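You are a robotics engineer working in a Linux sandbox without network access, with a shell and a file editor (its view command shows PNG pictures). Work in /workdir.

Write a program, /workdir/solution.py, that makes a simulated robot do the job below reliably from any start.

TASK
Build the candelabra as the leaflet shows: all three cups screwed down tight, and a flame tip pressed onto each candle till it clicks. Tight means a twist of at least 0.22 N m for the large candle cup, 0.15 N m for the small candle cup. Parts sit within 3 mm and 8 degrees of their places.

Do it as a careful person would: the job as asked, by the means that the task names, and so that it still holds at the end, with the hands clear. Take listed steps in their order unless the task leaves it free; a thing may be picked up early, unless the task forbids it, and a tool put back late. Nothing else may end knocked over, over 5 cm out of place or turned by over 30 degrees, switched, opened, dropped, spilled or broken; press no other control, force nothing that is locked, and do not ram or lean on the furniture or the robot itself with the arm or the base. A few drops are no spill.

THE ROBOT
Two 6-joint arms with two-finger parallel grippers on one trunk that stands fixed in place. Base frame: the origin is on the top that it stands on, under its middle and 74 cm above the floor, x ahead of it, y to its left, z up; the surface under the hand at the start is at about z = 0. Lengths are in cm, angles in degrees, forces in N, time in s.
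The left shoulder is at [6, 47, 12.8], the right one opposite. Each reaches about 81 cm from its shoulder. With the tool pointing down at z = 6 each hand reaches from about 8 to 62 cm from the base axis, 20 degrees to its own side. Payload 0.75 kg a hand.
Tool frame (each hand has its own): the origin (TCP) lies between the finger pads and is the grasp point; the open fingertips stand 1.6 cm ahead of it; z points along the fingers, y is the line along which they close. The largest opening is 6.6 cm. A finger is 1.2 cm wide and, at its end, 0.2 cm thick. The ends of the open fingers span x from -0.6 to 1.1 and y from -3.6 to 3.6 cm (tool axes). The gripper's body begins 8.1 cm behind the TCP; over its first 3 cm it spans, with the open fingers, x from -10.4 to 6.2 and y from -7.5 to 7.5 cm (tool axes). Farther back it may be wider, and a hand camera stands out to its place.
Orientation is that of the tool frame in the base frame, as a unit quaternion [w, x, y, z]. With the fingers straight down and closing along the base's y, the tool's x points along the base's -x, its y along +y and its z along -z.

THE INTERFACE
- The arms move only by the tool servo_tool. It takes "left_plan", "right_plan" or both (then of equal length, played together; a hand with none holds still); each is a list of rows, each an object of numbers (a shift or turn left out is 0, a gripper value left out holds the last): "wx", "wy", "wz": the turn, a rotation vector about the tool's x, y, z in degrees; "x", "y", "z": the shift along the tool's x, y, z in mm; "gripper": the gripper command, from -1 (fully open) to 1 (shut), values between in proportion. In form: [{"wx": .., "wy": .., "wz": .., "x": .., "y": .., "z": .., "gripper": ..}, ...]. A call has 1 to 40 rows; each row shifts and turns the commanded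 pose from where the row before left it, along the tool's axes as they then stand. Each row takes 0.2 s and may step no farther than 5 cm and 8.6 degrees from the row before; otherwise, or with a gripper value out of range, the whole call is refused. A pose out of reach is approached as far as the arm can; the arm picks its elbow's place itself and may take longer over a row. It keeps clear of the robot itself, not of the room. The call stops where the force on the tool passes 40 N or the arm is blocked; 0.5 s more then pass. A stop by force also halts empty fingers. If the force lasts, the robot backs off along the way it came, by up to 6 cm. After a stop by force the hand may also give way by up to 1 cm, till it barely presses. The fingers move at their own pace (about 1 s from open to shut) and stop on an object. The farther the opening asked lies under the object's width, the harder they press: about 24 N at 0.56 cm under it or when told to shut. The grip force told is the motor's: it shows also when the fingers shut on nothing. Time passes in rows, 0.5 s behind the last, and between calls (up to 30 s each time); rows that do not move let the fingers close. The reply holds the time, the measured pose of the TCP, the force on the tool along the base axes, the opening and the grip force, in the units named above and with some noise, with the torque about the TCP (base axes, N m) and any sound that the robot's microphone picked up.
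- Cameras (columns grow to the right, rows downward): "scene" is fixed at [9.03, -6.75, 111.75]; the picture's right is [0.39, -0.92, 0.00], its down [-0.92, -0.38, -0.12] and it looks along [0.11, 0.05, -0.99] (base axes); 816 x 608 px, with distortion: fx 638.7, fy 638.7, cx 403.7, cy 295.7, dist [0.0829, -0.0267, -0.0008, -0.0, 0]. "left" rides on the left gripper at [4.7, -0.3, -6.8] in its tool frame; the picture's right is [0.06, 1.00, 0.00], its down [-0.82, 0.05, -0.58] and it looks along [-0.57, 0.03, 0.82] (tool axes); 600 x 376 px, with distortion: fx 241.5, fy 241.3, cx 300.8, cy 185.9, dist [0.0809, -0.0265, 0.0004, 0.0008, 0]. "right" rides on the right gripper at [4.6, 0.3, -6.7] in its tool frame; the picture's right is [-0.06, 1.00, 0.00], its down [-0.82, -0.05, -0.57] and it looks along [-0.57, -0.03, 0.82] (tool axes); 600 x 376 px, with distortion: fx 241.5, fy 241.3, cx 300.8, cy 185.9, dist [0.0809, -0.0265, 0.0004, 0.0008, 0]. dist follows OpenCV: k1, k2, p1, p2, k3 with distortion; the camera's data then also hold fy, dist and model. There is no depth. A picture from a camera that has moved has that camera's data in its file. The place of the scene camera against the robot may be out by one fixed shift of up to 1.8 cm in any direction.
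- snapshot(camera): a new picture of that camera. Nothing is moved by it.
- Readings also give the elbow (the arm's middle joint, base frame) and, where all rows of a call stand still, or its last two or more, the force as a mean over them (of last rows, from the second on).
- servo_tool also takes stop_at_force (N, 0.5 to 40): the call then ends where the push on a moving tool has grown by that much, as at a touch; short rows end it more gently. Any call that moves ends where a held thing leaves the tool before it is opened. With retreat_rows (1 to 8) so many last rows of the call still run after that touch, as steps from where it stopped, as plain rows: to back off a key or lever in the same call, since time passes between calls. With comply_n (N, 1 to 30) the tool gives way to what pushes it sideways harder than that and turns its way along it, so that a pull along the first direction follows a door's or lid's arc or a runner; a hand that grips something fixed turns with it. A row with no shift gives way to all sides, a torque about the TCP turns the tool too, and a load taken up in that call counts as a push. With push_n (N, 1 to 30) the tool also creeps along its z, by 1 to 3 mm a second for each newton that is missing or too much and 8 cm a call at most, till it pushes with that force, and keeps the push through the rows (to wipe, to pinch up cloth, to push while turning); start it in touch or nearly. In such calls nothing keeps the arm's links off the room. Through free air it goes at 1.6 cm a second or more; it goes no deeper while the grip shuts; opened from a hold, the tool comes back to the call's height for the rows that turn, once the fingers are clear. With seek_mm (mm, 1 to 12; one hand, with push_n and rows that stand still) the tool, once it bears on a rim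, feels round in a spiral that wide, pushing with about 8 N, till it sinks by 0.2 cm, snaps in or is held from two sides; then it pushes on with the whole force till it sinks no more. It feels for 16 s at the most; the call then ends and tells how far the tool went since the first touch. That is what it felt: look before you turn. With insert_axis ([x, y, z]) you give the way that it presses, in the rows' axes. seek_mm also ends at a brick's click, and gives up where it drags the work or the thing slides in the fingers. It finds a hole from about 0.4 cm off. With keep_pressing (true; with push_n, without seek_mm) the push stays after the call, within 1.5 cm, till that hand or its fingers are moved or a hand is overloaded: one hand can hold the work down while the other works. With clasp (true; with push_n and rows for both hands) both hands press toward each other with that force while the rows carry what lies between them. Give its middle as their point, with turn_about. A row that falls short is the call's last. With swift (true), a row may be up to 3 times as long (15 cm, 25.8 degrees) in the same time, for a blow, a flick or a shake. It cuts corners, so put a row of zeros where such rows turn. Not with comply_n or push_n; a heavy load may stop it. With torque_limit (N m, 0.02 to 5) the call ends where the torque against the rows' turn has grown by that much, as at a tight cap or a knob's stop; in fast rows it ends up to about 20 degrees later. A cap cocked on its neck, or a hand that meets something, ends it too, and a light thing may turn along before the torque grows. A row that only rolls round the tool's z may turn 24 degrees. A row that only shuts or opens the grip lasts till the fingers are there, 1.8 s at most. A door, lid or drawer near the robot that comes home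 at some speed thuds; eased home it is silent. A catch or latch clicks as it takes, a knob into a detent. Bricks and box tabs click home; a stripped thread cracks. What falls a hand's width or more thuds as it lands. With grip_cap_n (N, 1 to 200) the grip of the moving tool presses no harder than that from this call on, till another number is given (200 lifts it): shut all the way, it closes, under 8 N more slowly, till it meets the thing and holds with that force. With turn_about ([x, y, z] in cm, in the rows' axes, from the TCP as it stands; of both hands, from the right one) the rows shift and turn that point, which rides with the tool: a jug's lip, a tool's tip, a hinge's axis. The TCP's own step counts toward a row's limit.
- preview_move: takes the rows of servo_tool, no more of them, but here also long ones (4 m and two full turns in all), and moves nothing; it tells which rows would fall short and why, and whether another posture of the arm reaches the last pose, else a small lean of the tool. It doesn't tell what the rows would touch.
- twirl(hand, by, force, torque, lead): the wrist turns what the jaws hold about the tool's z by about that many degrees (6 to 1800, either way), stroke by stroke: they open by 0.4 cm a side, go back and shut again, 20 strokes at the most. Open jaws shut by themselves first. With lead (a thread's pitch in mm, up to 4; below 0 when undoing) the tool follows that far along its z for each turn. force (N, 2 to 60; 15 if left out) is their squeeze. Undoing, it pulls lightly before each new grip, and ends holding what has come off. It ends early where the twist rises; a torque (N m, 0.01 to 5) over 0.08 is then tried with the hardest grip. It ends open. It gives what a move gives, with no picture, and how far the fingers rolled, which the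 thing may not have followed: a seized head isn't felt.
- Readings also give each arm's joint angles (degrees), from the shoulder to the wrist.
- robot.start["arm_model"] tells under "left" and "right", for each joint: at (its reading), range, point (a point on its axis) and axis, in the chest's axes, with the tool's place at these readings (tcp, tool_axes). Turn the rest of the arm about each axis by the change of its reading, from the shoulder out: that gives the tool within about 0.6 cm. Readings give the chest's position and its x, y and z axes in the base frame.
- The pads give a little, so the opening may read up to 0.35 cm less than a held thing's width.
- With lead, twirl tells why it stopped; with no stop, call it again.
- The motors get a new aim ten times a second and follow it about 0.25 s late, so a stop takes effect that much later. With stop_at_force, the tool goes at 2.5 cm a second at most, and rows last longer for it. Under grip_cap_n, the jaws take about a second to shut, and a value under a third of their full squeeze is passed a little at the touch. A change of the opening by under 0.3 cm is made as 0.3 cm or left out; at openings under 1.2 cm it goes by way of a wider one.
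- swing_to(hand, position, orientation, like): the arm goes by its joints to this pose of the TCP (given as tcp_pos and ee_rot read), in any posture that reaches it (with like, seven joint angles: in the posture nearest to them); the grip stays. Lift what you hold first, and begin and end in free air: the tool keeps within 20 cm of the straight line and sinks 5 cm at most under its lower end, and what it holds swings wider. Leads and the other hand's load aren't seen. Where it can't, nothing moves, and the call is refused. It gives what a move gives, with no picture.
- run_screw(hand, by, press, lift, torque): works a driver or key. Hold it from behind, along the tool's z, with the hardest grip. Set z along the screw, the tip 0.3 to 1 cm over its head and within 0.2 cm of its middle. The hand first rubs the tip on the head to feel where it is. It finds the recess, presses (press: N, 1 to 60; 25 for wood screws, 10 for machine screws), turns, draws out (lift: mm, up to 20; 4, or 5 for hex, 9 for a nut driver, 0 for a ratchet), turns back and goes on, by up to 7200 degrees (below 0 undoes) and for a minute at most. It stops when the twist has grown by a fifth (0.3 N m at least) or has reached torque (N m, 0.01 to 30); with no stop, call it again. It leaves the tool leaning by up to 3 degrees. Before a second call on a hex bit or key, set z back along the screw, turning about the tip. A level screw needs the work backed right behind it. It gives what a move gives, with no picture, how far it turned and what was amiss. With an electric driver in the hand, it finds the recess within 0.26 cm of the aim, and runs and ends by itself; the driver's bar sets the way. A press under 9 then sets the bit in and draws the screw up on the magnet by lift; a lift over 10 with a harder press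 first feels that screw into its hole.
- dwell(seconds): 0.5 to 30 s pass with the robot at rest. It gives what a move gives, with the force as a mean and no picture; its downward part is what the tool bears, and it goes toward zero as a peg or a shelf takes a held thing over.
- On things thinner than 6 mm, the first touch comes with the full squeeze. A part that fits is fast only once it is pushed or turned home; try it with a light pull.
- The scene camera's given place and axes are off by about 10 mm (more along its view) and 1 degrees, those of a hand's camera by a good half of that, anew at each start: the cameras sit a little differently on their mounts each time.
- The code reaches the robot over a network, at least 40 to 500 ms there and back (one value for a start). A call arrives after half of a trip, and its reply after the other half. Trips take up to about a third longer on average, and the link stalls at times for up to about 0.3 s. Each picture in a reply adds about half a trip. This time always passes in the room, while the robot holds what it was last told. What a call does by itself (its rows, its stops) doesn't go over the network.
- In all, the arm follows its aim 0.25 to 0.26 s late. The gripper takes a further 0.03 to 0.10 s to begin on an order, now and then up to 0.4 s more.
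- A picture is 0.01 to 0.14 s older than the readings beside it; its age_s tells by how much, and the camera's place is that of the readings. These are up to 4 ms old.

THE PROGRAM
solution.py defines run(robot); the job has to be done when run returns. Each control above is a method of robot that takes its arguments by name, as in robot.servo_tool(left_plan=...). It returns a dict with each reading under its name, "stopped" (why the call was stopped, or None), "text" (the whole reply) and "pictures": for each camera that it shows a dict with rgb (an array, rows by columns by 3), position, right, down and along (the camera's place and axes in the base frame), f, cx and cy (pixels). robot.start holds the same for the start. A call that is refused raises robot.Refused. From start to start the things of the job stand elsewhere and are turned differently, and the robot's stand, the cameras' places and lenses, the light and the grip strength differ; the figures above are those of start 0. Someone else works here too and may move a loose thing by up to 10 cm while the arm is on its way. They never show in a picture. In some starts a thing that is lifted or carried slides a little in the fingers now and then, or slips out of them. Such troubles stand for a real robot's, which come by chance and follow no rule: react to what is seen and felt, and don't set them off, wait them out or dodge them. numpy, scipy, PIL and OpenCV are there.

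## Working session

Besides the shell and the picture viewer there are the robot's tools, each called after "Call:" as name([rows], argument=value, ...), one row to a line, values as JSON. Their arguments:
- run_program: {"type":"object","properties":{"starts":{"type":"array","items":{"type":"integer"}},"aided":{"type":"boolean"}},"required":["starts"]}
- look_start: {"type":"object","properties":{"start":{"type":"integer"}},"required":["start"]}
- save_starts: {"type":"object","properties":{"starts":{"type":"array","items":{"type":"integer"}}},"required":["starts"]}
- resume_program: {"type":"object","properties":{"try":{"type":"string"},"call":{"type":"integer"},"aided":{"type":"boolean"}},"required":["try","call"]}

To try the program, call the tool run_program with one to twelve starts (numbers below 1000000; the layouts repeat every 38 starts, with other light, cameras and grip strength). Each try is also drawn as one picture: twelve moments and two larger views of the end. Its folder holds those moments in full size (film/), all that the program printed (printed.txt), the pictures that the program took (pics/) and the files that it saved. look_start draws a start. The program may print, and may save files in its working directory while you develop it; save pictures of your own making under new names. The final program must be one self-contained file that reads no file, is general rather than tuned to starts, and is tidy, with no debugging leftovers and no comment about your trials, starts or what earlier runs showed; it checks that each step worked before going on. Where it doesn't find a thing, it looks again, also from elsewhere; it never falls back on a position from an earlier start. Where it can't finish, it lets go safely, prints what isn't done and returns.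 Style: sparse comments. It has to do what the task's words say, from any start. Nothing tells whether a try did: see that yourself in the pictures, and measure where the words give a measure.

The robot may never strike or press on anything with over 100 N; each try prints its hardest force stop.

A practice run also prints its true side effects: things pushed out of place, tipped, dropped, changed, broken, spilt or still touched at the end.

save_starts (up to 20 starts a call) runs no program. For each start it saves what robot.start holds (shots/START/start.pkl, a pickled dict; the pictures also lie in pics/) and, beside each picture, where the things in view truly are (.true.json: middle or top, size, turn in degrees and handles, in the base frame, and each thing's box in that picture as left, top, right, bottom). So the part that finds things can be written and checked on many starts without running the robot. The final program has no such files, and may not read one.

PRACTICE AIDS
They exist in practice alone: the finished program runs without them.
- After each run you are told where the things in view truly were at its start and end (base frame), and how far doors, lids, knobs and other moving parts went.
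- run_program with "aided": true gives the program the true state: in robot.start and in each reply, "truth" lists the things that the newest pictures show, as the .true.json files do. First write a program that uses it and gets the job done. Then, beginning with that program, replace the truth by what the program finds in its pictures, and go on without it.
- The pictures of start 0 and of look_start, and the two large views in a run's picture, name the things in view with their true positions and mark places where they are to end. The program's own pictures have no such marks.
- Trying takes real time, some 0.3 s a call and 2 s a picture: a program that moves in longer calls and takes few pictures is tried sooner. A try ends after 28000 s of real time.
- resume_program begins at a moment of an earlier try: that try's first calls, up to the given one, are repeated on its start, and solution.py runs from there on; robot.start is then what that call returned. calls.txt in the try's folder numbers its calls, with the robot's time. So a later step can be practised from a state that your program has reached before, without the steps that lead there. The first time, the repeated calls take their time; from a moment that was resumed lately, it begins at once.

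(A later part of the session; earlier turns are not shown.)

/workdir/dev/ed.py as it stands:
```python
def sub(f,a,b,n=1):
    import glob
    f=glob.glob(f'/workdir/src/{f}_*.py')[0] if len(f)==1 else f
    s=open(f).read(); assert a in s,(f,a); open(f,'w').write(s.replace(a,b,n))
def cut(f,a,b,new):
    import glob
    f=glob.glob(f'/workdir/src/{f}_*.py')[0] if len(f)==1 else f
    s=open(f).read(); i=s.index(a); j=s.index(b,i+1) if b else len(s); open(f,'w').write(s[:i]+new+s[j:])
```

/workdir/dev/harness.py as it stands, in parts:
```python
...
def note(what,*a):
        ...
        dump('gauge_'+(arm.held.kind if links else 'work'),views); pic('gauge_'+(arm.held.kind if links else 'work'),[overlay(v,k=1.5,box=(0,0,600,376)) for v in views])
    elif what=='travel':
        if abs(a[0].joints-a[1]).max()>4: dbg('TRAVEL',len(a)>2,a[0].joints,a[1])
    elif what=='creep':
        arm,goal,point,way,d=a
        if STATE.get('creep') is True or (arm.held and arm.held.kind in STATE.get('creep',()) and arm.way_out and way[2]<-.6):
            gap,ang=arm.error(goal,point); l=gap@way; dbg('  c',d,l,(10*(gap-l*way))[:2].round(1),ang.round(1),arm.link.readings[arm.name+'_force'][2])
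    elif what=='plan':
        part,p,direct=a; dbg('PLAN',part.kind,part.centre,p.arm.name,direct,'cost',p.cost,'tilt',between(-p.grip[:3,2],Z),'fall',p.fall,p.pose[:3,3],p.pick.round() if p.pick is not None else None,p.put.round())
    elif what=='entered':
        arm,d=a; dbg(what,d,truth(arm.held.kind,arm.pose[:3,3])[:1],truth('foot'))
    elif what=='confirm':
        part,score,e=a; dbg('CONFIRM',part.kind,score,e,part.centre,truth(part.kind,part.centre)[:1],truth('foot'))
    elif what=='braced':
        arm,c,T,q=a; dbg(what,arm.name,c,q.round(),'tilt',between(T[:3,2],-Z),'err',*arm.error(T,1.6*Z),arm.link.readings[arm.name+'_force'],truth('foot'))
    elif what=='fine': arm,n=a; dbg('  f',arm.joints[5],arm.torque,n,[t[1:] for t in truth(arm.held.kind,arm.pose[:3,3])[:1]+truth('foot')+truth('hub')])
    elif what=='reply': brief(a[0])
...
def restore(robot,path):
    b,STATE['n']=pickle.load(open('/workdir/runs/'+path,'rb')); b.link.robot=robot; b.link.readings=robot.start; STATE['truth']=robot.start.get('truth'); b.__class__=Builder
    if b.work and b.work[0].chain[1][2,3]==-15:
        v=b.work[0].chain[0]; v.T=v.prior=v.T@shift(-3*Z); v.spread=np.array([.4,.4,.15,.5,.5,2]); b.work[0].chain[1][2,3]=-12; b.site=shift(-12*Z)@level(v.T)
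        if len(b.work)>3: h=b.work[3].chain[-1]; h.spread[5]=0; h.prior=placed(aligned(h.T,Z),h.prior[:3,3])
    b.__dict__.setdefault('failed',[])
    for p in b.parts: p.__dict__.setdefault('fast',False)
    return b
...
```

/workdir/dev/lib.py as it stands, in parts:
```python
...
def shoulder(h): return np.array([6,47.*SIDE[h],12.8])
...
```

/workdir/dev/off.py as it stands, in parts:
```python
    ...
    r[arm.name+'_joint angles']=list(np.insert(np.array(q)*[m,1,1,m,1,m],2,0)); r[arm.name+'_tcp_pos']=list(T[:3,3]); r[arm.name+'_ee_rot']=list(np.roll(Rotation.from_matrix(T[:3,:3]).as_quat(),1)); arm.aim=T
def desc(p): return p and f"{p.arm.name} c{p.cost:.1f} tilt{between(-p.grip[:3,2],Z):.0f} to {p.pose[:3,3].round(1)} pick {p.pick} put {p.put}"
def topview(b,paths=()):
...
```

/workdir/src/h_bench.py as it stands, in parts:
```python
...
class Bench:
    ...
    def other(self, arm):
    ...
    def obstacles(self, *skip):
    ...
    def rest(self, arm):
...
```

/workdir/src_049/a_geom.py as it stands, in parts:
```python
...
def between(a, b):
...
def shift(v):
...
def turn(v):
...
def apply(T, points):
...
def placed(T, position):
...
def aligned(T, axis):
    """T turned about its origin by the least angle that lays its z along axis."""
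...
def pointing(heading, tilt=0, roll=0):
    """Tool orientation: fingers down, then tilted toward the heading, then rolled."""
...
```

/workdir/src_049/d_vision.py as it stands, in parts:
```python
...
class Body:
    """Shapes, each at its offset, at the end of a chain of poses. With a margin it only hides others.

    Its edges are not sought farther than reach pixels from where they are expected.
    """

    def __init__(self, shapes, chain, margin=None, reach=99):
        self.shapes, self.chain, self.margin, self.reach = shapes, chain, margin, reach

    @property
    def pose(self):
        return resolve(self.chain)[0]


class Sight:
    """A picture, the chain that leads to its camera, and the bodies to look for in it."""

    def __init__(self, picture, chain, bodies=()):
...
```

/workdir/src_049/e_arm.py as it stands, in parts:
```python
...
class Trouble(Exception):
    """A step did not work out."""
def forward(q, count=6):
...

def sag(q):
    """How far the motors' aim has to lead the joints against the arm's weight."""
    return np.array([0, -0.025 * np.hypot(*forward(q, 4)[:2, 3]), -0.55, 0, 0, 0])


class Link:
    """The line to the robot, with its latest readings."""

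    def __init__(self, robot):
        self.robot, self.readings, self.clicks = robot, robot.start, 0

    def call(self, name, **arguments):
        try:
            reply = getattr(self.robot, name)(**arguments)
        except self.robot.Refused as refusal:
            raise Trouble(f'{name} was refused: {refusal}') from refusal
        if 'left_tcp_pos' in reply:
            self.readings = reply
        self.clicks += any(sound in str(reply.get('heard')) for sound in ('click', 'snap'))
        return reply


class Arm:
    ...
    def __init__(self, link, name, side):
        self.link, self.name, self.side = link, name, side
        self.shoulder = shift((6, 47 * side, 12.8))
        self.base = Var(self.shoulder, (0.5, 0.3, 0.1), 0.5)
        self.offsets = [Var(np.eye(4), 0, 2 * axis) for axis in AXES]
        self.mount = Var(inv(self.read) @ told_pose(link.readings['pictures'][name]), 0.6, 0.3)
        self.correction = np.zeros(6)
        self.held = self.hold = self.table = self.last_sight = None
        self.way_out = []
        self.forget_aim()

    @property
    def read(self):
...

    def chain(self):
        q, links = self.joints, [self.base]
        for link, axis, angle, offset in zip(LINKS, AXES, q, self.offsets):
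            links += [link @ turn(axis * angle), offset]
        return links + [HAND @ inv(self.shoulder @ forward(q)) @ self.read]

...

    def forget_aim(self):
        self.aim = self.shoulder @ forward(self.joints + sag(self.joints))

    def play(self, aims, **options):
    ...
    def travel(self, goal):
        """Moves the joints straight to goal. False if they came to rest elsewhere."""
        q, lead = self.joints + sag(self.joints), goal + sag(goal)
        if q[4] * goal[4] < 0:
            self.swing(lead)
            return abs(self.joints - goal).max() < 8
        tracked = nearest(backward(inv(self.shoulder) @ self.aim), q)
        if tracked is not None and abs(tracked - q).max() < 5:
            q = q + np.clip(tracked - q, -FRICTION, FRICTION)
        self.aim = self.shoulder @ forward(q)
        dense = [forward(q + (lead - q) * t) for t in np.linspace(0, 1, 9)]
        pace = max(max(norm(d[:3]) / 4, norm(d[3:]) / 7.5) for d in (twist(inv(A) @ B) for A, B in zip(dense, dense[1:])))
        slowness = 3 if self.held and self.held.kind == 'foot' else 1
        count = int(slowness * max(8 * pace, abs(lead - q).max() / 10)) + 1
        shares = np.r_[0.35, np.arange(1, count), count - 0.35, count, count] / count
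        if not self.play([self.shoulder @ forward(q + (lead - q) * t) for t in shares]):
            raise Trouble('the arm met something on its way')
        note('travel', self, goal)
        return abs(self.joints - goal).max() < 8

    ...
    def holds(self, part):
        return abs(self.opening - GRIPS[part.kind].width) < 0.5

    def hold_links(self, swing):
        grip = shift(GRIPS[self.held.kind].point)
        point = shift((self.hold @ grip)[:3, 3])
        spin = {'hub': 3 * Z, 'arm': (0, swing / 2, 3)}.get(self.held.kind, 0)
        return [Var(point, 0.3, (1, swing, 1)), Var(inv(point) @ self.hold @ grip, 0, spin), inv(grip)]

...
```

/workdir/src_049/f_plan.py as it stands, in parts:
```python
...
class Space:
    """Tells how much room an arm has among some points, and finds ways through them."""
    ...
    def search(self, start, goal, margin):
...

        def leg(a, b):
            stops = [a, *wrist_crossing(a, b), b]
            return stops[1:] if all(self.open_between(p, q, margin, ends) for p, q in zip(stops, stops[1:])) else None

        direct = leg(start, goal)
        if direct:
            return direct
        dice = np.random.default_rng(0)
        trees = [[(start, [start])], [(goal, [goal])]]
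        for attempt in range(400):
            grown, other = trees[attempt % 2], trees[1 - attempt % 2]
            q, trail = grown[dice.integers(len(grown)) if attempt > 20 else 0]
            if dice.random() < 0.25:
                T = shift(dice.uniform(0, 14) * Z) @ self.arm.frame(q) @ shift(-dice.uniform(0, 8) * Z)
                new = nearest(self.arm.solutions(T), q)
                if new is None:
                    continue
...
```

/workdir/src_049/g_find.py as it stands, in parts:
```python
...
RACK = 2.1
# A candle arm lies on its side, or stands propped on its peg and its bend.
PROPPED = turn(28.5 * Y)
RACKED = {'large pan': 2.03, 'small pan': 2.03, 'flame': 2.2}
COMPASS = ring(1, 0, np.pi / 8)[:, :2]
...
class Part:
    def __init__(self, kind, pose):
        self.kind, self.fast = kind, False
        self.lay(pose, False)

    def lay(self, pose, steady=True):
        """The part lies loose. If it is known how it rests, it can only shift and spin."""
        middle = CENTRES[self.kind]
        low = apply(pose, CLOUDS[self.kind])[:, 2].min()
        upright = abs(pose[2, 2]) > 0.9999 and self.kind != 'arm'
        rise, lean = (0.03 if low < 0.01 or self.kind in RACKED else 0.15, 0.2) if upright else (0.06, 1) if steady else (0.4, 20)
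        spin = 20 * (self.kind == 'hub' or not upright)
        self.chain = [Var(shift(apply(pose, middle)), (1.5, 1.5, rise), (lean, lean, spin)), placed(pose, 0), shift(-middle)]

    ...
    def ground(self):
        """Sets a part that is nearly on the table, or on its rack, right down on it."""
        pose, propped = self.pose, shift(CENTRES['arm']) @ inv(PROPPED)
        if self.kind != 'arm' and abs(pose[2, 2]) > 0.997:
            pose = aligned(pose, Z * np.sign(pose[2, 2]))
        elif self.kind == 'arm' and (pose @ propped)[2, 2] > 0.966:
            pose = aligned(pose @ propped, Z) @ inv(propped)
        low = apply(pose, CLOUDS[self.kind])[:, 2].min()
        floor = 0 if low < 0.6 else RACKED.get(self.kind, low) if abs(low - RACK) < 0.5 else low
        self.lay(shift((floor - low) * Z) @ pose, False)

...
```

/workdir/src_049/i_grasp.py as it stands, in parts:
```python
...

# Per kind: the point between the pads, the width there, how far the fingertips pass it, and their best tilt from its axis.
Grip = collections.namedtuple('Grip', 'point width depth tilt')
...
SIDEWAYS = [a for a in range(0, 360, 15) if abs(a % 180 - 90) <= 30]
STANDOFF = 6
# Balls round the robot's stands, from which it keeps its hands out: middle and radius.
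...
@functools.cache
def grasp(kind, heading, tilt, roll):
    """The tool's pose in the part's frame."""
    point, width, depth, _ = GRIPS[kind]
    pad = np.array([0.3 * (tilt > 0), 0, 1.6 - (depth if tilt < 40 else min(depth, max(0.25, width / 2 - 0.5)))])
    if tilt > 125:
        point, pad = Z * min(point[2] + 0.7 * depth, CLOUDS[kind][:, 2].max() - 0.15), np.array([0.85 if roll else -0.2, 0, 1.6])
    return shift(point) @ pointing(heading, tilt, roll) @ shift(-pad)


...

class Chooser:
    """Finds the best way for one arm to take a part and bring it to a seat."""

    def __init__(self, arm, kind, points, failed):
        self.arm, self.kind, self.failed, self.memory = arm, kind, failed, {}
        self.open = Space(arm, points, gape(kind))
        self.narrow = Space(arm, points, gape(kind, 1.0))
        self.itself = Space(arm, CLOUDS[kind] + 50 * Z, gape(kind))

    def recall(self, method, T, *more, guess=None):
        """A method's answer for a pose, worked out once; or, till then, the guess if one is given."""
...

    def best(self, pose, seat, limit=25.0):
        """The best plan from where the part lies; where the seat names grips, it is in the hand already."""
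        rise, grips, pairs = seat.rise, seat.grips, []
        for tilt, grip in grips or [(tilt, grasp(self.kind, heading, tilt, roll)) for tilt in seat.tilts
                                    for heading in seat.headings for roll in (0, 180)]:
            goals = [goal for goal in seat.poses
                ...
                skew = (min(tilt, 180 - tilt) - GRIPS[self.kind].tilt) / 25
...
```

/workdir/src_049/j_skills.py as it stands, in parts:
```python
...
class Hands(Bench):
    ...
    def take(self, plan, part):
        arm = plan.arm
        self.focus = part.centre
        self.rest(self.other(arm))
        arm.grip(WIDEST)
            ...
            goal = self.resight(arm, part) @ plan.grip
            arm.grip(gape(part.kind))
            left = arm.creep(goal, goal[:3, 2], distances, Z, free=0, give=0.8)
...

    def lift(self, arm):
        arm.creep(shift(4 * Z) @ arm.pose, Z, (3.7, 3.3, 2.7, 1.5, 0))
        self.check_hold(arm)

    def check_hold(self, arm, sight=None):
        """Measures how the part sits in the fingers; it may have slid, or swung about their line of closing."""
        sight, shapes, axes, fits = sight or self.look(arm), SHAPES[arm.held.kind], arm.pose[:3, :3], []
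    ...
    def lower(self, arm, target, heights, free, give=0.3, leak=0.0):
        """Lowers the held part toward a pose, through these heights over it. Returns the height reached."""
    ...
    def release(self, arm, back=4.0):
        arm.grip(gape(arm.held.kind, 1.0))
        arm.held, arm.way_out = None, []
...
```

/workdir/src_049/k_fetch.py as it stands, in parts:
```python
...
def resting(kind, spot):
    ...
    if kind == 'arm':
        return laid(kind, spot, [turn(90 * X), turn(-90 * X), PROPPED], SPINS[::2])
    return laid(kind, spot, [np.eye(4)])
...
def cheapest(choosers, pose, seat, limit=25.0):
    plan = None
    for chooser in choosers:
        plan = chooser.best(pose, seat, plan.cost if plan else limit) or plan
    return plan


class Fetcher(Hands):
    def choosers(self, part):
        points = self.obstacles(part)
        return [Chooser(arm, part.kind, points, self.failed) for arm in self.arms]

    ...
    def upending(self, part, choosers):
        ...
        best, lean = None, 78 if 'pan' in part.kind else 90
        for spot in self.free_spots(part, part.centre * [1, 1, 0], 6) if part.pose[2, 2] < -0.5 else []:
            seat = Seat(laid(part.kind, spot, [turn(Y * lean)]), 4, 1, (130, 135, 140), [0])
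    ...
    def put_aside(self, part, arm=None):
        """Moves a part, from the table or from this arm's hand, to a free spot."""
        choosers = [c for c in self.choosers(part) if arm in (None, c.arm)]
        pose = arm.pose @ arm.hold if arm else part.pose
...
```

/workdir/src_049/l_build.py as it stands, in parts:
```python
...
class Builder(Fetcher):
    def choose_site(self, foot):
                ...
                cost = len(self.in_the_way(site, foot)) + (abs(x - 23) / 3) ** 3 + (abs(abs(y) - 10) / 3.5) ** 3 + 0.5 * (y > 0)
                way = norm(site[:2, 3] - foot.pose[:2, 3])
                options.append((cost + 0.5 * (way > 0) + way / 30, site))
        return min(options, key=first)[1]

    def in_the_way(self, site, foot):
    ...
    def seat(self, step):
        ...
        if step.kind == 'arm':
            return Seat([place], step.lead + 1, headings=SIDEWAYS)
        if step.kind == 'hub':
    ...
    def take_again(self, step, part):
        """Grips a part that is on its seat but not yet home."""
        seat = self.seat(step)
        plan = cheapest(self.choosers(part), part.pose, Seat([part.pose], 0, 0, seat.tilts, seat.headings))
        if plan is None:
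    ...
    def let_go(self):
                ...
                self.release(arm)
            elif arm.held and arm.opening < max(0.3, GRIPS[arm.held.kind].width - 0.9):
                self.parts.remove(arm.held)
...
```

```bash
cd /workdir && python3 - <<'E'
import sys; sys.path.insert(0,'dev')
from ed import *
# --- resting attitudes
sub('g','''# A candle arm lies on its side, or stands propped on its peg and its bend.
PROPPED = turn(28.5 * Y)
''','''# A candle arm lies on one of its sides, or stands propped on its peg and its bend.
LYING = [turn(-4 * Y) @ turn(90 * X), turn(-4 * Y) @ turn(-90 * X), turn(28.5 * Y)]
''')
cut('g','''        pose, propped = self.pose''','''        low = apply(pose, CLOUDS[self.kind])[:, 2].min()
        floor''','''        pose, (attitudes, slack) = self.pose, (LYING, 12) if self.kind == 'arm' else ([np.eye(4), turn(180 * X)], 4.5)
        for frame in (shift(CENTRES[self.kind]) @ inv(T) for T in attitudes):
            if between((pose @ frame)[:3, 2], Z) < slack:
                pose = aligned(pose @ frame, Z) @ inv(frame)
''')
sub('g','self.kind, self.fast = kind, False','self.kind, self.style, self.fast = kind, kind, False')
sub('k','[turn(90 * X), turn(-90 * X), PROPPED]','LYING')
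# --- grips
cut('i','# Per kind: the point','STANDOFF','''# Per style of grip: the point between the pads, the width there, how far the fingertips pass it, their best tilt from
# the axis there, the headings that they may tilt to, and that axis. A candle arm can also be moved about by its bend.
Grip = collections.namedtuple('Grip', 'point width depth tilt headings axes', defaults=[range(0, 360, 15), np.eye(4)])
GRIPS = {'foot': Grip(17 * Z, 0.78, 0.9, 30), 'vase': Grip(2.5 * Z, 3.76, 0.7, 45), 'bead': Grip(1.05 * Z, 3.2, 0.5, 30),
         'hub': Grip(1.6 * Z, 5.4, 0.7, 30), 'upper column': Grip(3.3 * Z, 2.1, 0.7, 30),
         'large pan': Grip(0.78 * Z, 5.8, 0.4, 20), 'small pan': Grip(0.78 * Z, 4.6, 0.4, 20),
         'large cup': Grip(2.4 * Z, 3.3, 0.8, 0), 'small cup': Grip(2.4 * Z, 2.7, 0.8, 0),
         'candle': Grip(3.9 * Z, 2.0, 0.6, 25), 'flame': Grip(1.1 * Z, 1.5, 0.6, 20),
         'arm': Grip(STUD * X + 4.69 * Z, 1.8, 0.4, 60, [*range(64, 125, 15), *range(-124, -63, 15)]),
         'bend': Grip(4.05 * X + 2.95 * Z, 0.76, 0.3, 80, (90, -90), turn(90 * Y))}
TILTS = (0, 15, 25, 35, 45, 55, 65, 80)
SPINS = [turn(Z * angle) for angle in range(0, 360, 15)]
''')
cut('i','def grasp(','class Chooser','''def grasp(style, heading, tilt, roll):
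    """The tool's pose in the part's frame."""
    point, width, depth, _, _, axes = GRIPS[style]
    pad = np.array([0.3 * (tilt > 0), 0, 1.6 - (depth if tilt < 40 else min(depth, max(0.3, width / 2 - 0.5)))])
    if tilt > 125 and not point[0]:
        point, pad = Z * min(point[2] + 0.7 * depth, CLOUDS[style][:, 2].max() - 0.15), np.array([0.85 if roll else -0.2, 0, 1.6])
    return shift(point) @ axes @ pointing(heading, tilt, roll) @ shift(-pad)


def gape(style, extra=None):
    return min(WIDEST, GRIPS[style].width + (extra or (1.4 if style == 'arm' else 2.2)))


class Seat:
    """Where a part may go: poses that are all equally good, and from how high it has to come down to them."""

    def __init__(self, poses, rise=3.0, fall=0.0, tilts=TILTS, headings=None, grips=None, styles=GRIPS):
        self.poses, self.rise, self.fall = poses, rise, fall
        self.tilts, self.headings, self.grips, self.styles = tilts, headings, grips, styles


class Plan:
    def __init__(self, cost, chooser, grip, pick, pose, put, fall):
        self.cost, self.arm, self.style = cost, chooser.arm, chooser.style
        self.grip, self.pick, self.pose, self.put, self.fall = grip, pick, pose, put, fall


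''')
sub('i','''    def __init__(self, arm, kind, points, failed):
        self.arm, self.kind, self.failed, self.memory = arm, kind, failed, {}
        self.open = Space(arm, points, gape(kind))
        self.narrow = Space(arm, points, gape(kind, 1.0))
        self.itself = Space(arm, CLOUDS[kind] + 50 * Z, gape(kind))
''','''    def __init__(self, arm, kind, style, points, failed):
        self.arm, self.kind, self.style, self.failed, self.memory = arm, kind, style, failed, {}
        self.open = Space(arm, points, gape(style))
        self.narrow = Space(arm, points, gape(style, 1.0))
        self.itself = Space(arm, CLOUDS[kind] + 50 * Z, gape(style))
''')
cut('i','    def best(self',None,'''    def overtaxed(self, T, goal):
        """Whether the shoulder would have to raise the foot farther out than it can."""
        if self.kind != 'foot' or self.arm.span(T[:3, 3]) < self.arm.radius:
            return False
        return self.recall(self.posture, goal, 3)[1][1] < self.recall(self.posture, T, 4)[1][1]

    def best(self, pose, seat, limit=25.0):
        """The best plan from where the part lies; where the seat names grips, it is in the hand already."""
        rise, grips, pairs, style = seat.rise, seat.grips, [], GRIPS[self.style]
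        for tilt, grip in grips or [(tilt, grasp(self.style, heading, tilt, roll)) for tilt in seat.tilts
                                    for heading in seat.headings or style.headings for roll in (0, 180)]:
            goals = [goal for goal in seat.poses
                     if self.recall(self.putting, goal @ grip, rise, seat.fall, guess=(0, 0))[0] < limit
                     and self.recall(self.posture, goal @ grip, rise, guess=(0, 0))[0] < limit]
            if goals and self.recall(self.taking, pose @ grip, guess=0) < limit:
                skew = ((min(tilt, 180 - tilt) - style.tilt) / 25) ** 2 + 3 * (self.style != self.kind)
                cost = 0 if grips else 0.6 * self.recall(self.posture, pose @ grip, 4)[0] + skew
                pairs += [(cost + self.recall(self.posture, goal @ grip, rise)[0], grip, goal) for goal in goals if cost < limit]
        plan = None
        for cost, grip, goal in sorted(pairs, key=first):
            if cost + 0.5 > limit:
                break
            if not grips and self.recall(self.putting, goal @ grip, rise, seat.fall, guess=(0, 0))[0] < limit:
                cost += self.recall(self.taking, pose @ grip) if self.recall(self.fits, grip) else np.inf
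            if cost < limit:
                pick, put = self.recall(self.posture, pose @ grip, 4)[1], self.recall(self.posture, goal @ grip, rise)[1]
                extra, fall = self.recall(self.putting, goal @ grip, rise, seat.fall)
                if self.kind == 'foot' and self.arm.span(pose[:3, 3]) > self.arm.radius:
                    extra += 3 * max(0, (self.arm.joints if grips else pick)[1] - put[1])
                if cost + extra < limit:
                    limit = cost + extra
                    plan = Plan(limit, self, grip, pick, goal, put, fall)
        return plan
''')
cut('i','    def overtaxed','    def best(self','')
sub('j','arm.grip(gape(part.kind))','arm.grip(gape(plan.style))')
sub('j','''        self.focus = part.centre
        self.rest(self.other(arm))''','''        self.focus, part.style = part.centre, plan.style
        self.rest(self.other(arm))''')
sub('j','gape(arm.held.kind, 1.0)','gape(arm.held.style, 1.0)')
sub('l','GRIPS[arm.held.kind].width - 0.9','GRIPS[arm.held.style].width - 0.9')
sub('e','GRIPS[part.kind].width) < 0.5','GRIPS[part.style].width) < 0.5')
sub('e','GRIPS[self.held.kind].point','GRIPS[self.held.style].point')
sub('e',"""'arm': (0, swing / 2, 3)}.get(self.held.kind, 0)""","""'arm': (0, swing / 2, 3), 'bend': (swing + 3, 2, 0)}.get(self.held.style, 0)""")
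sub('k','''    for chooser in choosers:
        plan = chooser.best(pose, seat, plan.cost if plan else limit) or plan
''','''    for chooser in choosers:
        if chooser.style in seat.styles:
            plan = chooser.best(pose, seat, plan.cost if plan else limit) or plan
''')
sub('k','''        points = self.obstacles(part)
        return [Chooser(arm, part.kind, points, self.failed) for arm in self.arms]''','''        points, styles = self.obstacles(part), [part.kind] + ['bend'] * (part.kind == 'arm')
        return [Chooser(arm, part.kind, style, points, self.failed) for style in styles for arm in self.arms]''')
sub('k','if arm in (None, c.arm)]','if arm is None or (c.arm, c.style) == (arm, part.style)]')
sub('k',"if part.pose[2, 2] < -0.5 else []:","if part.pose[2, 2] < -0.5 and part.kind != 'arm' else []:")
sub('l','Seat([place], step.lead + 1, headings=SIDEWAYS)',"Seat([place], step.lead + 1, styles=['arm'])")
sub('l','''        seat = self.seat(step)
        plan = cheapest(self.choosers(part), part.pose, Seat([part.pose], 0, 0, seat.tilts, seat.headings))''','''        seat = Seat([part.pose], 0, 0, self.seat(step).tilts, styles=[part.kind])
        plan = cheapest(self.choosers(part), part.pose, seat)''')
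# --- the heavy foot
cut('e','def sag(q):','class Link','')
sub('e','''        self.way_out = []
        self.forget_aim()
''','''        self.way_out = []
        self.radius = 51  # Farther out than this the shoulder can hold the foot, but not raise it.
        self.forget_aim()
''')
sub('e','''    def chain(self):''','''    @property
    def laden(self):
        return self.held is not None and self.held.kind == 'foot'

    def span(self, point):
        return norm(point[:2] - self.shoulder[:2, 3])

    def chain(self):''')
sub('e','''    def forget_aim(self):
        self.aim = self.shoulder @ forward(self.joints + sag(self.joints))
''','''    def lead(self, q):
        """The motors' aim that holds the joints at q against the weight."""
        return q - [0, 0.025 * np.hypot(*forward(q, 4)[:2, 3]), 0.55, 0, 0, 0] - self.laden * np.array([0, 1.2, 1, 0, 1, 0])

    def forget_aim(self):
        self.aim = self.shoulder @ forward(self.lead(self.joints))
''')
sub('e','q, lead = self.joints + sag(self.joints), goal + sag(goal)','q, lead = self.lead(self.joints), self.lead(goal)')
sub('e','''        slowness = 3 if self.held and self.held.kind == 'foot' else 1
        count = int(slowness * max(''','''        count = int((3 if self.laden else 1) * max(''')
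sub('e','''            raise Trouble('the arm met something on its way')''','''            self.radius -= 4 * self.laden
            raise Trouble('the arm met something on its way')''')
sub('f','''        dice = np.random.default_rng(0)
        trees''','''        for hoist in np.outer((6, 12, 18), [0, 0, -1, 0, 1, 0]) if self.arm.laden else []:
            stops = [start, start + hoist, goal + hoist, goal]
            if all(map(leg, stops, stops[1:])):
                return stops[1:]
        dice = np.random.default_rng(0)
        trees''')
sub('k','''        self.check_hold(arm)
        self.lower(arm, shift(plan.fall''','''        self.check_hold(arm)
        if arm.laden:
            plan.pose = placed(plan.pose, (arm.pose @ arm.hold)[:3, 3] * [1, 1, 0])
        self.lower(arm, shift(plan.fall''')
sub('l','''                way = norm(site[:2, 3] - foot.pose[:2, 3])
                options.append((cost + 0.5 * (way > 0) + way / 30, site))
        return min(options, key=first)[1]
''','''                options.append((cost + min(self.haul(arm, foot.pose[:3, 3], site[:3, 3]) for arm in self.arms), site))
        return min(options, key=first)[1]

    def haul(self, arm, start, end):
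        """The cost of having this arm carry the foot."""
        way, spans = norm((end - start)[:2]), (arm.span(start), arm.span(end))
        inward = spans[0] > arm.radius and spans[1] < spans[0] + 0.5
        return way and 0.5 + way / 30 + 9 * inward + max(0, max(spans) - 57) / 3
''')
sub('/workdir/dev/harness.py',"p.__dict__.setdefault('fast',False)","p.__dict__.setdefault('fast',False); p.__dict__.setdefault('style',p.kind)\n    for a in b.arms: a.__dict__.setdefault('radius',51)")
sub('/workdir/dev/harness.py',"p.arm.name,direct,'cost'","p.arm.name,p.style,direct,'cost'")
sub('/workdir/dev/off.py',"{p.arm.name} c","{p.arm.name} {p.style} c")
E
cat dev/plansim.py; grep -n "SIDEWAYS\|sag" src/*.py
```

```text
import sys; sys.path.insert(0,'/workdir/dev')
from off import *
import core
core.note=lambda *a:None
def stub(b,log):
    def take(plan,part): plan.arm.held,plan.arm.hold=part,inv(plan.grip); log.append(f'{part.kind}:{plan.arm.name[0]} c{plan.cost:.0f} t{between(-plan.grip[:3,2],Z):.0f}')
    def set_down(plan):
        part=plan.arm.held; P=plan.pose
        if 'pan' in part.kind and P[2,2]<.9: P=shift(P[:3,3]*[1,1,0])
        part.lay(P); plan.arm.held=None; log[-1]+=f'>{P[:2,3].round()} {between(P[:3,2],Z):.0f}'
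    b.take=take; b.lift=lambda arm:None; b.set_down=set_down
LEANS={'small cup':(87,87,180),'large cup':(87,87,55,180),'vase':(106,80,180),'bead':(180,),'hub':(90,180),'upper column':(90,),'small pan':(180,),'large pan':(180,),'candle':(90,),'flame':(90,100),'arm':(90,-90)}
def case(run,number,seed):
    b=load(f'{run}/ck_{number-1}.pkl'); step=STEPS[number-1]; dice=np.random.default_rng(seed); log=[]; stub(b,log)
    for a in b.arms: setq(a,station(a,*REST))
    for p in b.loose(step.kind)[1:]: p.kind=p.kind
    part=b.loose(step.kind)[0]; lean=dice.choice(LEANS[step.kind]); tree=cKDTree(b.obstacles(part))
    while True:
        spot=np.array([dice.uniform(6,50),dice.uniform(-35,35),0]); h=dice.uniform(0,360)
        T=laid(step.kind,spot,[turn(X*lean) if step.kind=='arm' else turn(Y*lean)],[turn(Z*h)])[0]; part.lay(T)
        if tree.query(part.cloud())[0].min()>.6 and cKDTree(b.obstacles(part)[:,:2]).query(spot[:2])[0]>1.2: break
    t=time.process_time()
    try: b.fetch([part],b.seat(step)); res='ok'
    except Trouble as e: res='FAIL '+str(e)[:14]
    print(run[-2:],number,seed,step.kind,spot[:2].round(),'h',round(h),'lean',lean,res,f'{time.process_time()-t:.0f}s',log,flush=True); return b,part,step
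if __name__=='__main__':
    for seed in range(int(sys.argv[1]),int(sys.argv[2])):
        d=np.random.default_rng(seed+999); run='042_start'+str(d.choice([48,58,65,70,72,74,42])); n=int(d.choice(eval(sys.argv[3]) if len(sys.argv)>3 else range(1,19)))
        if os.path.exists(f'/workdir/runs/{run}/ck_{n-1}.pkl'): case(run,n,seed)
```

```bash
cd /workdir; ls; wc -l src/*.py; cat dev/plansim.py; cat dev/off.py; cat dev/harness.py
```

```text
dev
pics
runs
shots
solution.py
src
src_046
src_049
src_1130
src_1430
start0
v
    96 src/a_geom.py
   127 src/b_shapes.py
    66 src/c_parts.py
   231 src/d_vision.py
   314 src/e_arm.py
   119 src/f_plan.py
   337 src/g_find.py
   214 src/h_bench.py
   130 src/i_grasp.py
   172 src/j_skills.py
   181 src/k_fetch.py
   381 src/l_build.py
  2368 total
import sys; sys.path.insert(0,'/workdir/dev')
from off import *
import core
core.note=lambda *a:None
def stub(b,log):
    def take(plan,part): plan.arm.held,plan.arm.hold=part,inv(plan.grip); log.append(f'{part.kind}:{plan.arm.name[0]} c{plan.cost:.0f} t{between(-plan.grip[:3,2],Z):.0f}')
    def set_down(plan):
        part=plan.arm.held; P=plan.pose
        if 'pan' in part.kind and P[2,2]<.9: P=shift(P[:3,3]*[1,1,0])
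        part.lay(P); plan.arm.held=None; log[-1]+=f'>{P[:2,3].round()} {between(P[:3,2],Z):.0f}'
    b.take=take; b.lift=lambda arm:None; b.set_down=set_down
LEANS={'small cup':(87,87,180),'large cup':(87,87,55,180),'vase':(106,80,180),'bead':(180,),'hub':(90,180),'upper column':(90,),'small pan':(180,),'large pan':(180,),'candle':(90,),'flame':(90,100),'arm':(90,-90)}
def case(run,number,seed):
    b=load(f'{run}/ck_{number-1}.pkl'); step=STEPS[number-1]; dice=np.random.default_rng(seed); log=[]; stub(b,log)
    for a in b.arms: setq(a,station(a,*REST))
    for p in b.loose(step.kind)[1:]: p.kind=p.kind
    part=b.loose(step.kind)[0]; lean=dice.choice(LEANS[step.kind]); tree=cKDTree(b.obstacles(part))
    while True:
        spot=np.array([dice.uniform(6,50),dice.uniform(-35,35),0]); h=dice.uniform(0,360)
        T=laid(step.kind,spot,[turn(X*lean) if step.kind=='arm' else turn(Y*lean)],[turn(Z*h)])[0]; part.lay(T)
        if tree.query(part.cloud())[0].min()>.6 and cKDTree(b.obstacles(part)[:,:2]).query(spot[:2])[0]>1.2: break
    t=time.process_time()
    try: b.fetch([part],b.seat(step)); res='ok'
    except Trouble as e: res='FAIL '+str(e)[:14]
    print(run[-2:],number,seed,step.kind,spot[:2].round(),'h',round(h),'lean',lean,res,f'{time.process_time()-t:.0f}s',log,flush=True); return b,part,step
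if __name__=='__main__':
    for seed in range(int(sys.argv[1]),int(sys.argv[2])):
        d=np.random.default_rng(seed+999); run='042_start'+str(d.choice([48,58,65,70,72,74,42])); n=int(d.choice(eval(sys.argv[3]) if len(sys.argv)>3 else range(1,19)))
        if os.path.exists(f'/workdir/runs/{run}/ck_{n-1}.pkl'): case(run,n,seed)
import sys,os; sys.path.insert(0,'/workdir/dev'); os.chdir('/tmp')
from harness import *
import harness
class R:
    start={}
    class Refused(Exception): pass
    def preview_move(**k): return {'text':'every row is in reach','stopped':None}
def load(path):
    b=restore(R,path); b.link.readings=pickle.load(open('/workdir/runs/'+path,'rb'))[0].link.readings; return b
def setq(arm,q):
    T=arm.shoulder@forward(q); r=arm.link.readings; m=-arm.side
    r[arm.name+'_joint angles']=list(np.insert(np.array(q)*[m,1,1,m,1,m],2,0)); r[arm.name+'_tcp_pos']=list(T[:3,3]); r[arm.name+'_ee_rot']=list(np.roll(Rotation.from_matrix(T[:3,:3]).as_quat(),1)); arm.aim=T
def desc(p): return p and f"{p.arm.name} {p.style} c{p.cost:.1f} tilt{between(-p.grip[:3,2],Z):.0f} to {p.pose[:3,3].round(1)} pick {p.pick} put {p.put}"
def topview(b,paths=()):
    k=7; im=np.full((90*k,140*k,3),30,np.uint8)
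    def px(p): return int((70-p[1])*k),int((80-p[0])*k)
    for p in b.fixed: cv2.circle(im,px(p),2,(int(min(255,70+p[2]*12)),)*3,-1)
    for q in b.parts:
        for p in q.cloud(): cv2.circle(im,px(p),1,(0,160,255),-1)
    for P in paths:
        for p in P: cv2.circle(im,px(p),2,(0,255,0),-1)
    cv2.imwrite('/workdir/v/a.png',im)
import sys; sys.path.insert(0,'/workdir/dev')
from core import *
import resource,core,traceback,io
LOG=[]; STATE=dict(truth=None,n=0,k=0,keep=True); DBG=open('debug.txt','w',buffering=1)
def dbg(*a): print(f"#{STATE['n']}",*[round(float(x),2) if isinstance(x,(float,np.floating)) else x for x in a],file=DBG)
_call=Link.call
def call(self,name,**k):
    r=_call(self,name,**k); STATE['n']+=1
    if r.get('truth'): STATE['truth']=r['truth']
    if r['stopped']: dbg('STOP',name,r['stopped'])
    for key in r:
        if 'sound' in key or 'heard' in key: dbg('SOUND',key,r[key])
    STATE['last']=r
    if name=='snapshot' and STATE['keep']: LOG.append(dict(n=STATE['n'],cam=k['camera'],pic=r['pictures'][k['camera']],state={a:b for a,b in self.readings.items() if a not in('pictures','text','truth')},truth=r.get('truth')))
    return r
Link.call=call
def save(robot): pickle.dump(dict(start=robot.start,log=LOG),open('log.pkl','wb'))
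def pic(name,ims):
    sheet(ims,min(3,len(ims)),f"n{STATE['n']:04d}_{name.replace(' ','_')}.jpg")
def truth(kind,near=None):
    T=[t for t in STATE['truth'] or [] if KIND.get(t['name'])==kind]
    if near is not None: T.sort(key=lambda t:norm(t['centre']-near))
    return [(t['centre'],t['yaw'],t.get('tilt')) for t in T]
def dump(tag,views):
    if any(k in tag for k in STATE.get('dump',())):
        with open(f"v{STATE['n']:04d}_{tag.replace(' ','_')}.pkl",'wb') as f: Packer(f).dump(views)
def note(what,*a):
    if what=='resight':
        kind,score,sight,part=a; dump('see_'+kind,[sight.showing([part.body()])]); dbg(what,kind,score,part.centre,'tilt',between(part.pose[:3,2],Z),truth(kind,part.centre)[:1]); pic('see_'+kind,[overlay(sight,[part.body()],k=1,box=(0,0,600,376))])
    elif what=='hold':
        arm,score,view,d,swing=a; H=STATE.setdefault('holds',[]); H.append((score,d,overlay(view,k=1.5,box=(0,0,600,376)),view))
        if swing>1:
            best=max(H,key=first); dbg(what,arm.held.kind,np.array([h[0] for h in H]),'open',arm.opening,best[1]); pic('hold_'+arm.held.kind,[best[2]]); dump('hold_'+arm.held.kind,[best[3]]); H.clear()
    elif what=='gauge':
        arm,fit,views,host,point,links,work=a
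        dbg(what,' '.join(f'{p.kind[:1]}{p.kind[6:7]}{fit.score(b)*100:.0f}' for p,b in work.items()),'foot',twist(inv(host.chain[0].prior)@host.chain[0].T),*(['held',[round(float(fit.score(v.bodies[-1])),2) for v in views],twist(inv(links[0].prior)@links[0].T),'doubt',10*fit.doubt(host.chain,views[0].hand+links,point)] if links else []))
        dump('gauge_'+(arm.held.kind if links else 'work'),views); pic('gauge_'+(arm.held.kind if links else 'work'),[overlay(v,k=1.5,box=(0,0,600,376)) for v in views])
    elif what=='travel':
        if abs(a[0].joints-a[1]).max()>4: dbg('TRAVEL',len(a)>2,a[0].joints,a[1])
    elif what=='creep':
        arm,goal,point,way,d=a
        if STATE.get('creep') is True or (arm.held and arm.held.kind in STATE.get('creep',()) and arm.way_out and way[2]<-.6):
            gap,ang=arm.error(goal,point); l=gap@way; dbg('  c',d,l,(10*(gap-l*way))[:2].round(1),ang.round(1),arm.link.readings[arm.name+'_force'][2])
    elif what=='plan':
        part,p,direct=a; dbg('PLAN',part.kind,part.centre,p.arm.name,p.style,direct,'cost',p.cost,'tilt',between(-p.grip[:3,2],Z),'fall',p.fall,p.pose[:3,3],p.pick.round() if p.pick is not None else None,p.put.round())
    elif what=='entered':
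        arm,d=a; dbg(what,d,truth(arm.held.kind,arm.pose[:3,3])[:1],truth('foot'))
    elif what=='confirm':
        part,score,e=a; dbg('CONFIRM',part.kind,score,e,part.centre,truth(part.kind,part.centre)[:1],truth('foot'))
    elif what=='braced':
        arm,c,T,q=a; dbg(what,arm.name,c,q.round(),'tilt',between(T[:3,2],-Z),'err',*arm.error(T,1.6*Z),arm.link.readings[arm.name+'_force'],truth('foot'))
    elif what=='fine': arm,n=a; dbg('  f',arm.joints[5],arm.torque,n,[t[1:] for t in truth(arm.held.kind,arm.pose[:3,3])[:1]+truth('foot')+truth('hub')])
    elif what=='reply': brief(a[0])
    elif what=='checkpoint':
        if a[1]=='survey':
            save(a[0].link.robot); LOG.clear(); STATE['keep']=False; dbg('SURVEY missing',a[0].missing(),[(p.kind,p.centre) for p in a[0].parts if p.kind in ('foot','arm')])
        checkpoint(a[0],'survey' if a[1]=='survey' else str(len(a[0].work)-1))
    elif what=='trouble': dbg('TROUBLE',a[1],'|',' < '.join(f.name for f in traceback.extract_tb(a[1].__traceback__)[::-1]))
    elif what=='found':
        dbg('FOUND',[(*f,truth(f[0],f[1])[:1]) for f in a[0]],'missing',a[1]); dump('found',a[2][-8:]) if STATE.get('lost',0)<4 and (a[0] or a[1]) and len(a[2])!=22 else 0; STATE['lost']=STATE.get('lost',0)+bool(a[0] or a[1]); pic('found',[overlay(s,[p.body() for p in a[3]],k=1,box=(0,0,600,376)) for s in a[2][-6:]])
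    elif what=='bundle': dbg(what,[round(sum(h for s,b,h,n in a[0].hits if s.arm.name==nm)/sum(n for s,b,h,n in a[0].hits if s.arm.name==nm),2) for nm in('left','right')])
    elif what=='review':
        if a[1]<.55: dbg(what,*a)
    else: dbg(what,*a)
core.note=note
def checkpoint(b,name):
    b.link.call('dwell',seconds=.5); link=b.link; r=link.robot; rd=link.readings; link.robot=None; link.readings={k:v for k,v in rd.items() if k!='pictures'}
    pickle.dump((b,STATE['n']),open(f'ck_{name}.pkl','wb')); link.robot=r; link.readings=rd; dbg('CHECKPOINT',name,'cpu',time.process_time(),'t',rd['time'],time.strftime('%H:%M'),'MB',resource.getrusage(0).ru_maxrss//1024)
def restore(robot,path):
    b,STATE['n']=pickle.load(open('/workdir/runs/'+path,'rb')); b.link.robot=robot; b.link.readings=robot.start; STATE['truth']=robot.start.get('truth'); b.__class__=Builder
    if b.work and b.work[0].chain[1][2,3]==-15:
        v=b.work[0].chain[0]; v.T=v.prior=v.T@shift(-3*Z); v.spread=np.array([.4,.4,.15,.5,.5,2]); b.work[0].chain[1][2,3]=-12; b.site=shift(-12*Z)@level(v.T)
        if len(b.work)>3: h=b.work[3].chain[-1]; h.spread[5]=0; h.prior=placed(aligned(h.T,Z),h.prior[:3,3])
    b.__dict__.setdefault('failed',[])
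    for p in b.parts: p.__dict__.setdefault('fast',False); p.__dict__.setdefault('style',p.kind)
    for a in b.arms: a.__dict__.setdefault('radius',51)
    return b
_route=Space.route
def route(self,goal,*a,**k):
    t=time.process_time()
    try: return _route(self,goal,*a,**k)
    except Trouble:
        link=self.arm.link; r=link.robot; link.robot=None; pickle.dump((self,goal),open(f"route_{STATE['n']}.pkl",'wb')); link.robot=r; raise
    finally:
        if time.process_time()-t>3: dbg('slow route',time.process_time()-t)
Space.route=route
def brief(r,*more):
    dbg('REPLY',r['stopped'],{k:v for k,v in r.items() if not k.startswith(('left_','right_','chest')) and 'joints allow' not in k and k not in('text','truth','pictures','stopped')},*[(k,r[k]) for k in more])

def build(b,first=0,last=18):
    for n in range(first,last+1):
        b.attempt(b.fit,n) if n else b.attempt(b.prepare)
        checkpoint(b,str(n))
class Timeout(BaseException): pass
def deadline(seconds):
    import signal
    def bang(*a): raise Timeout()
    try: signal.signal(signal.SIGALRM,bang); signal.alarm(int(seconds))
    except ValueError: dbg('no alarm')
    STATE['until']=time.time()+seconds
_call2=Link.call
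def call2(self,name,**k):
    if time.time()>STATE.get('until',1e99): raise Timeout()
    return _call2(self,name,**k)
Link.call=call2
```

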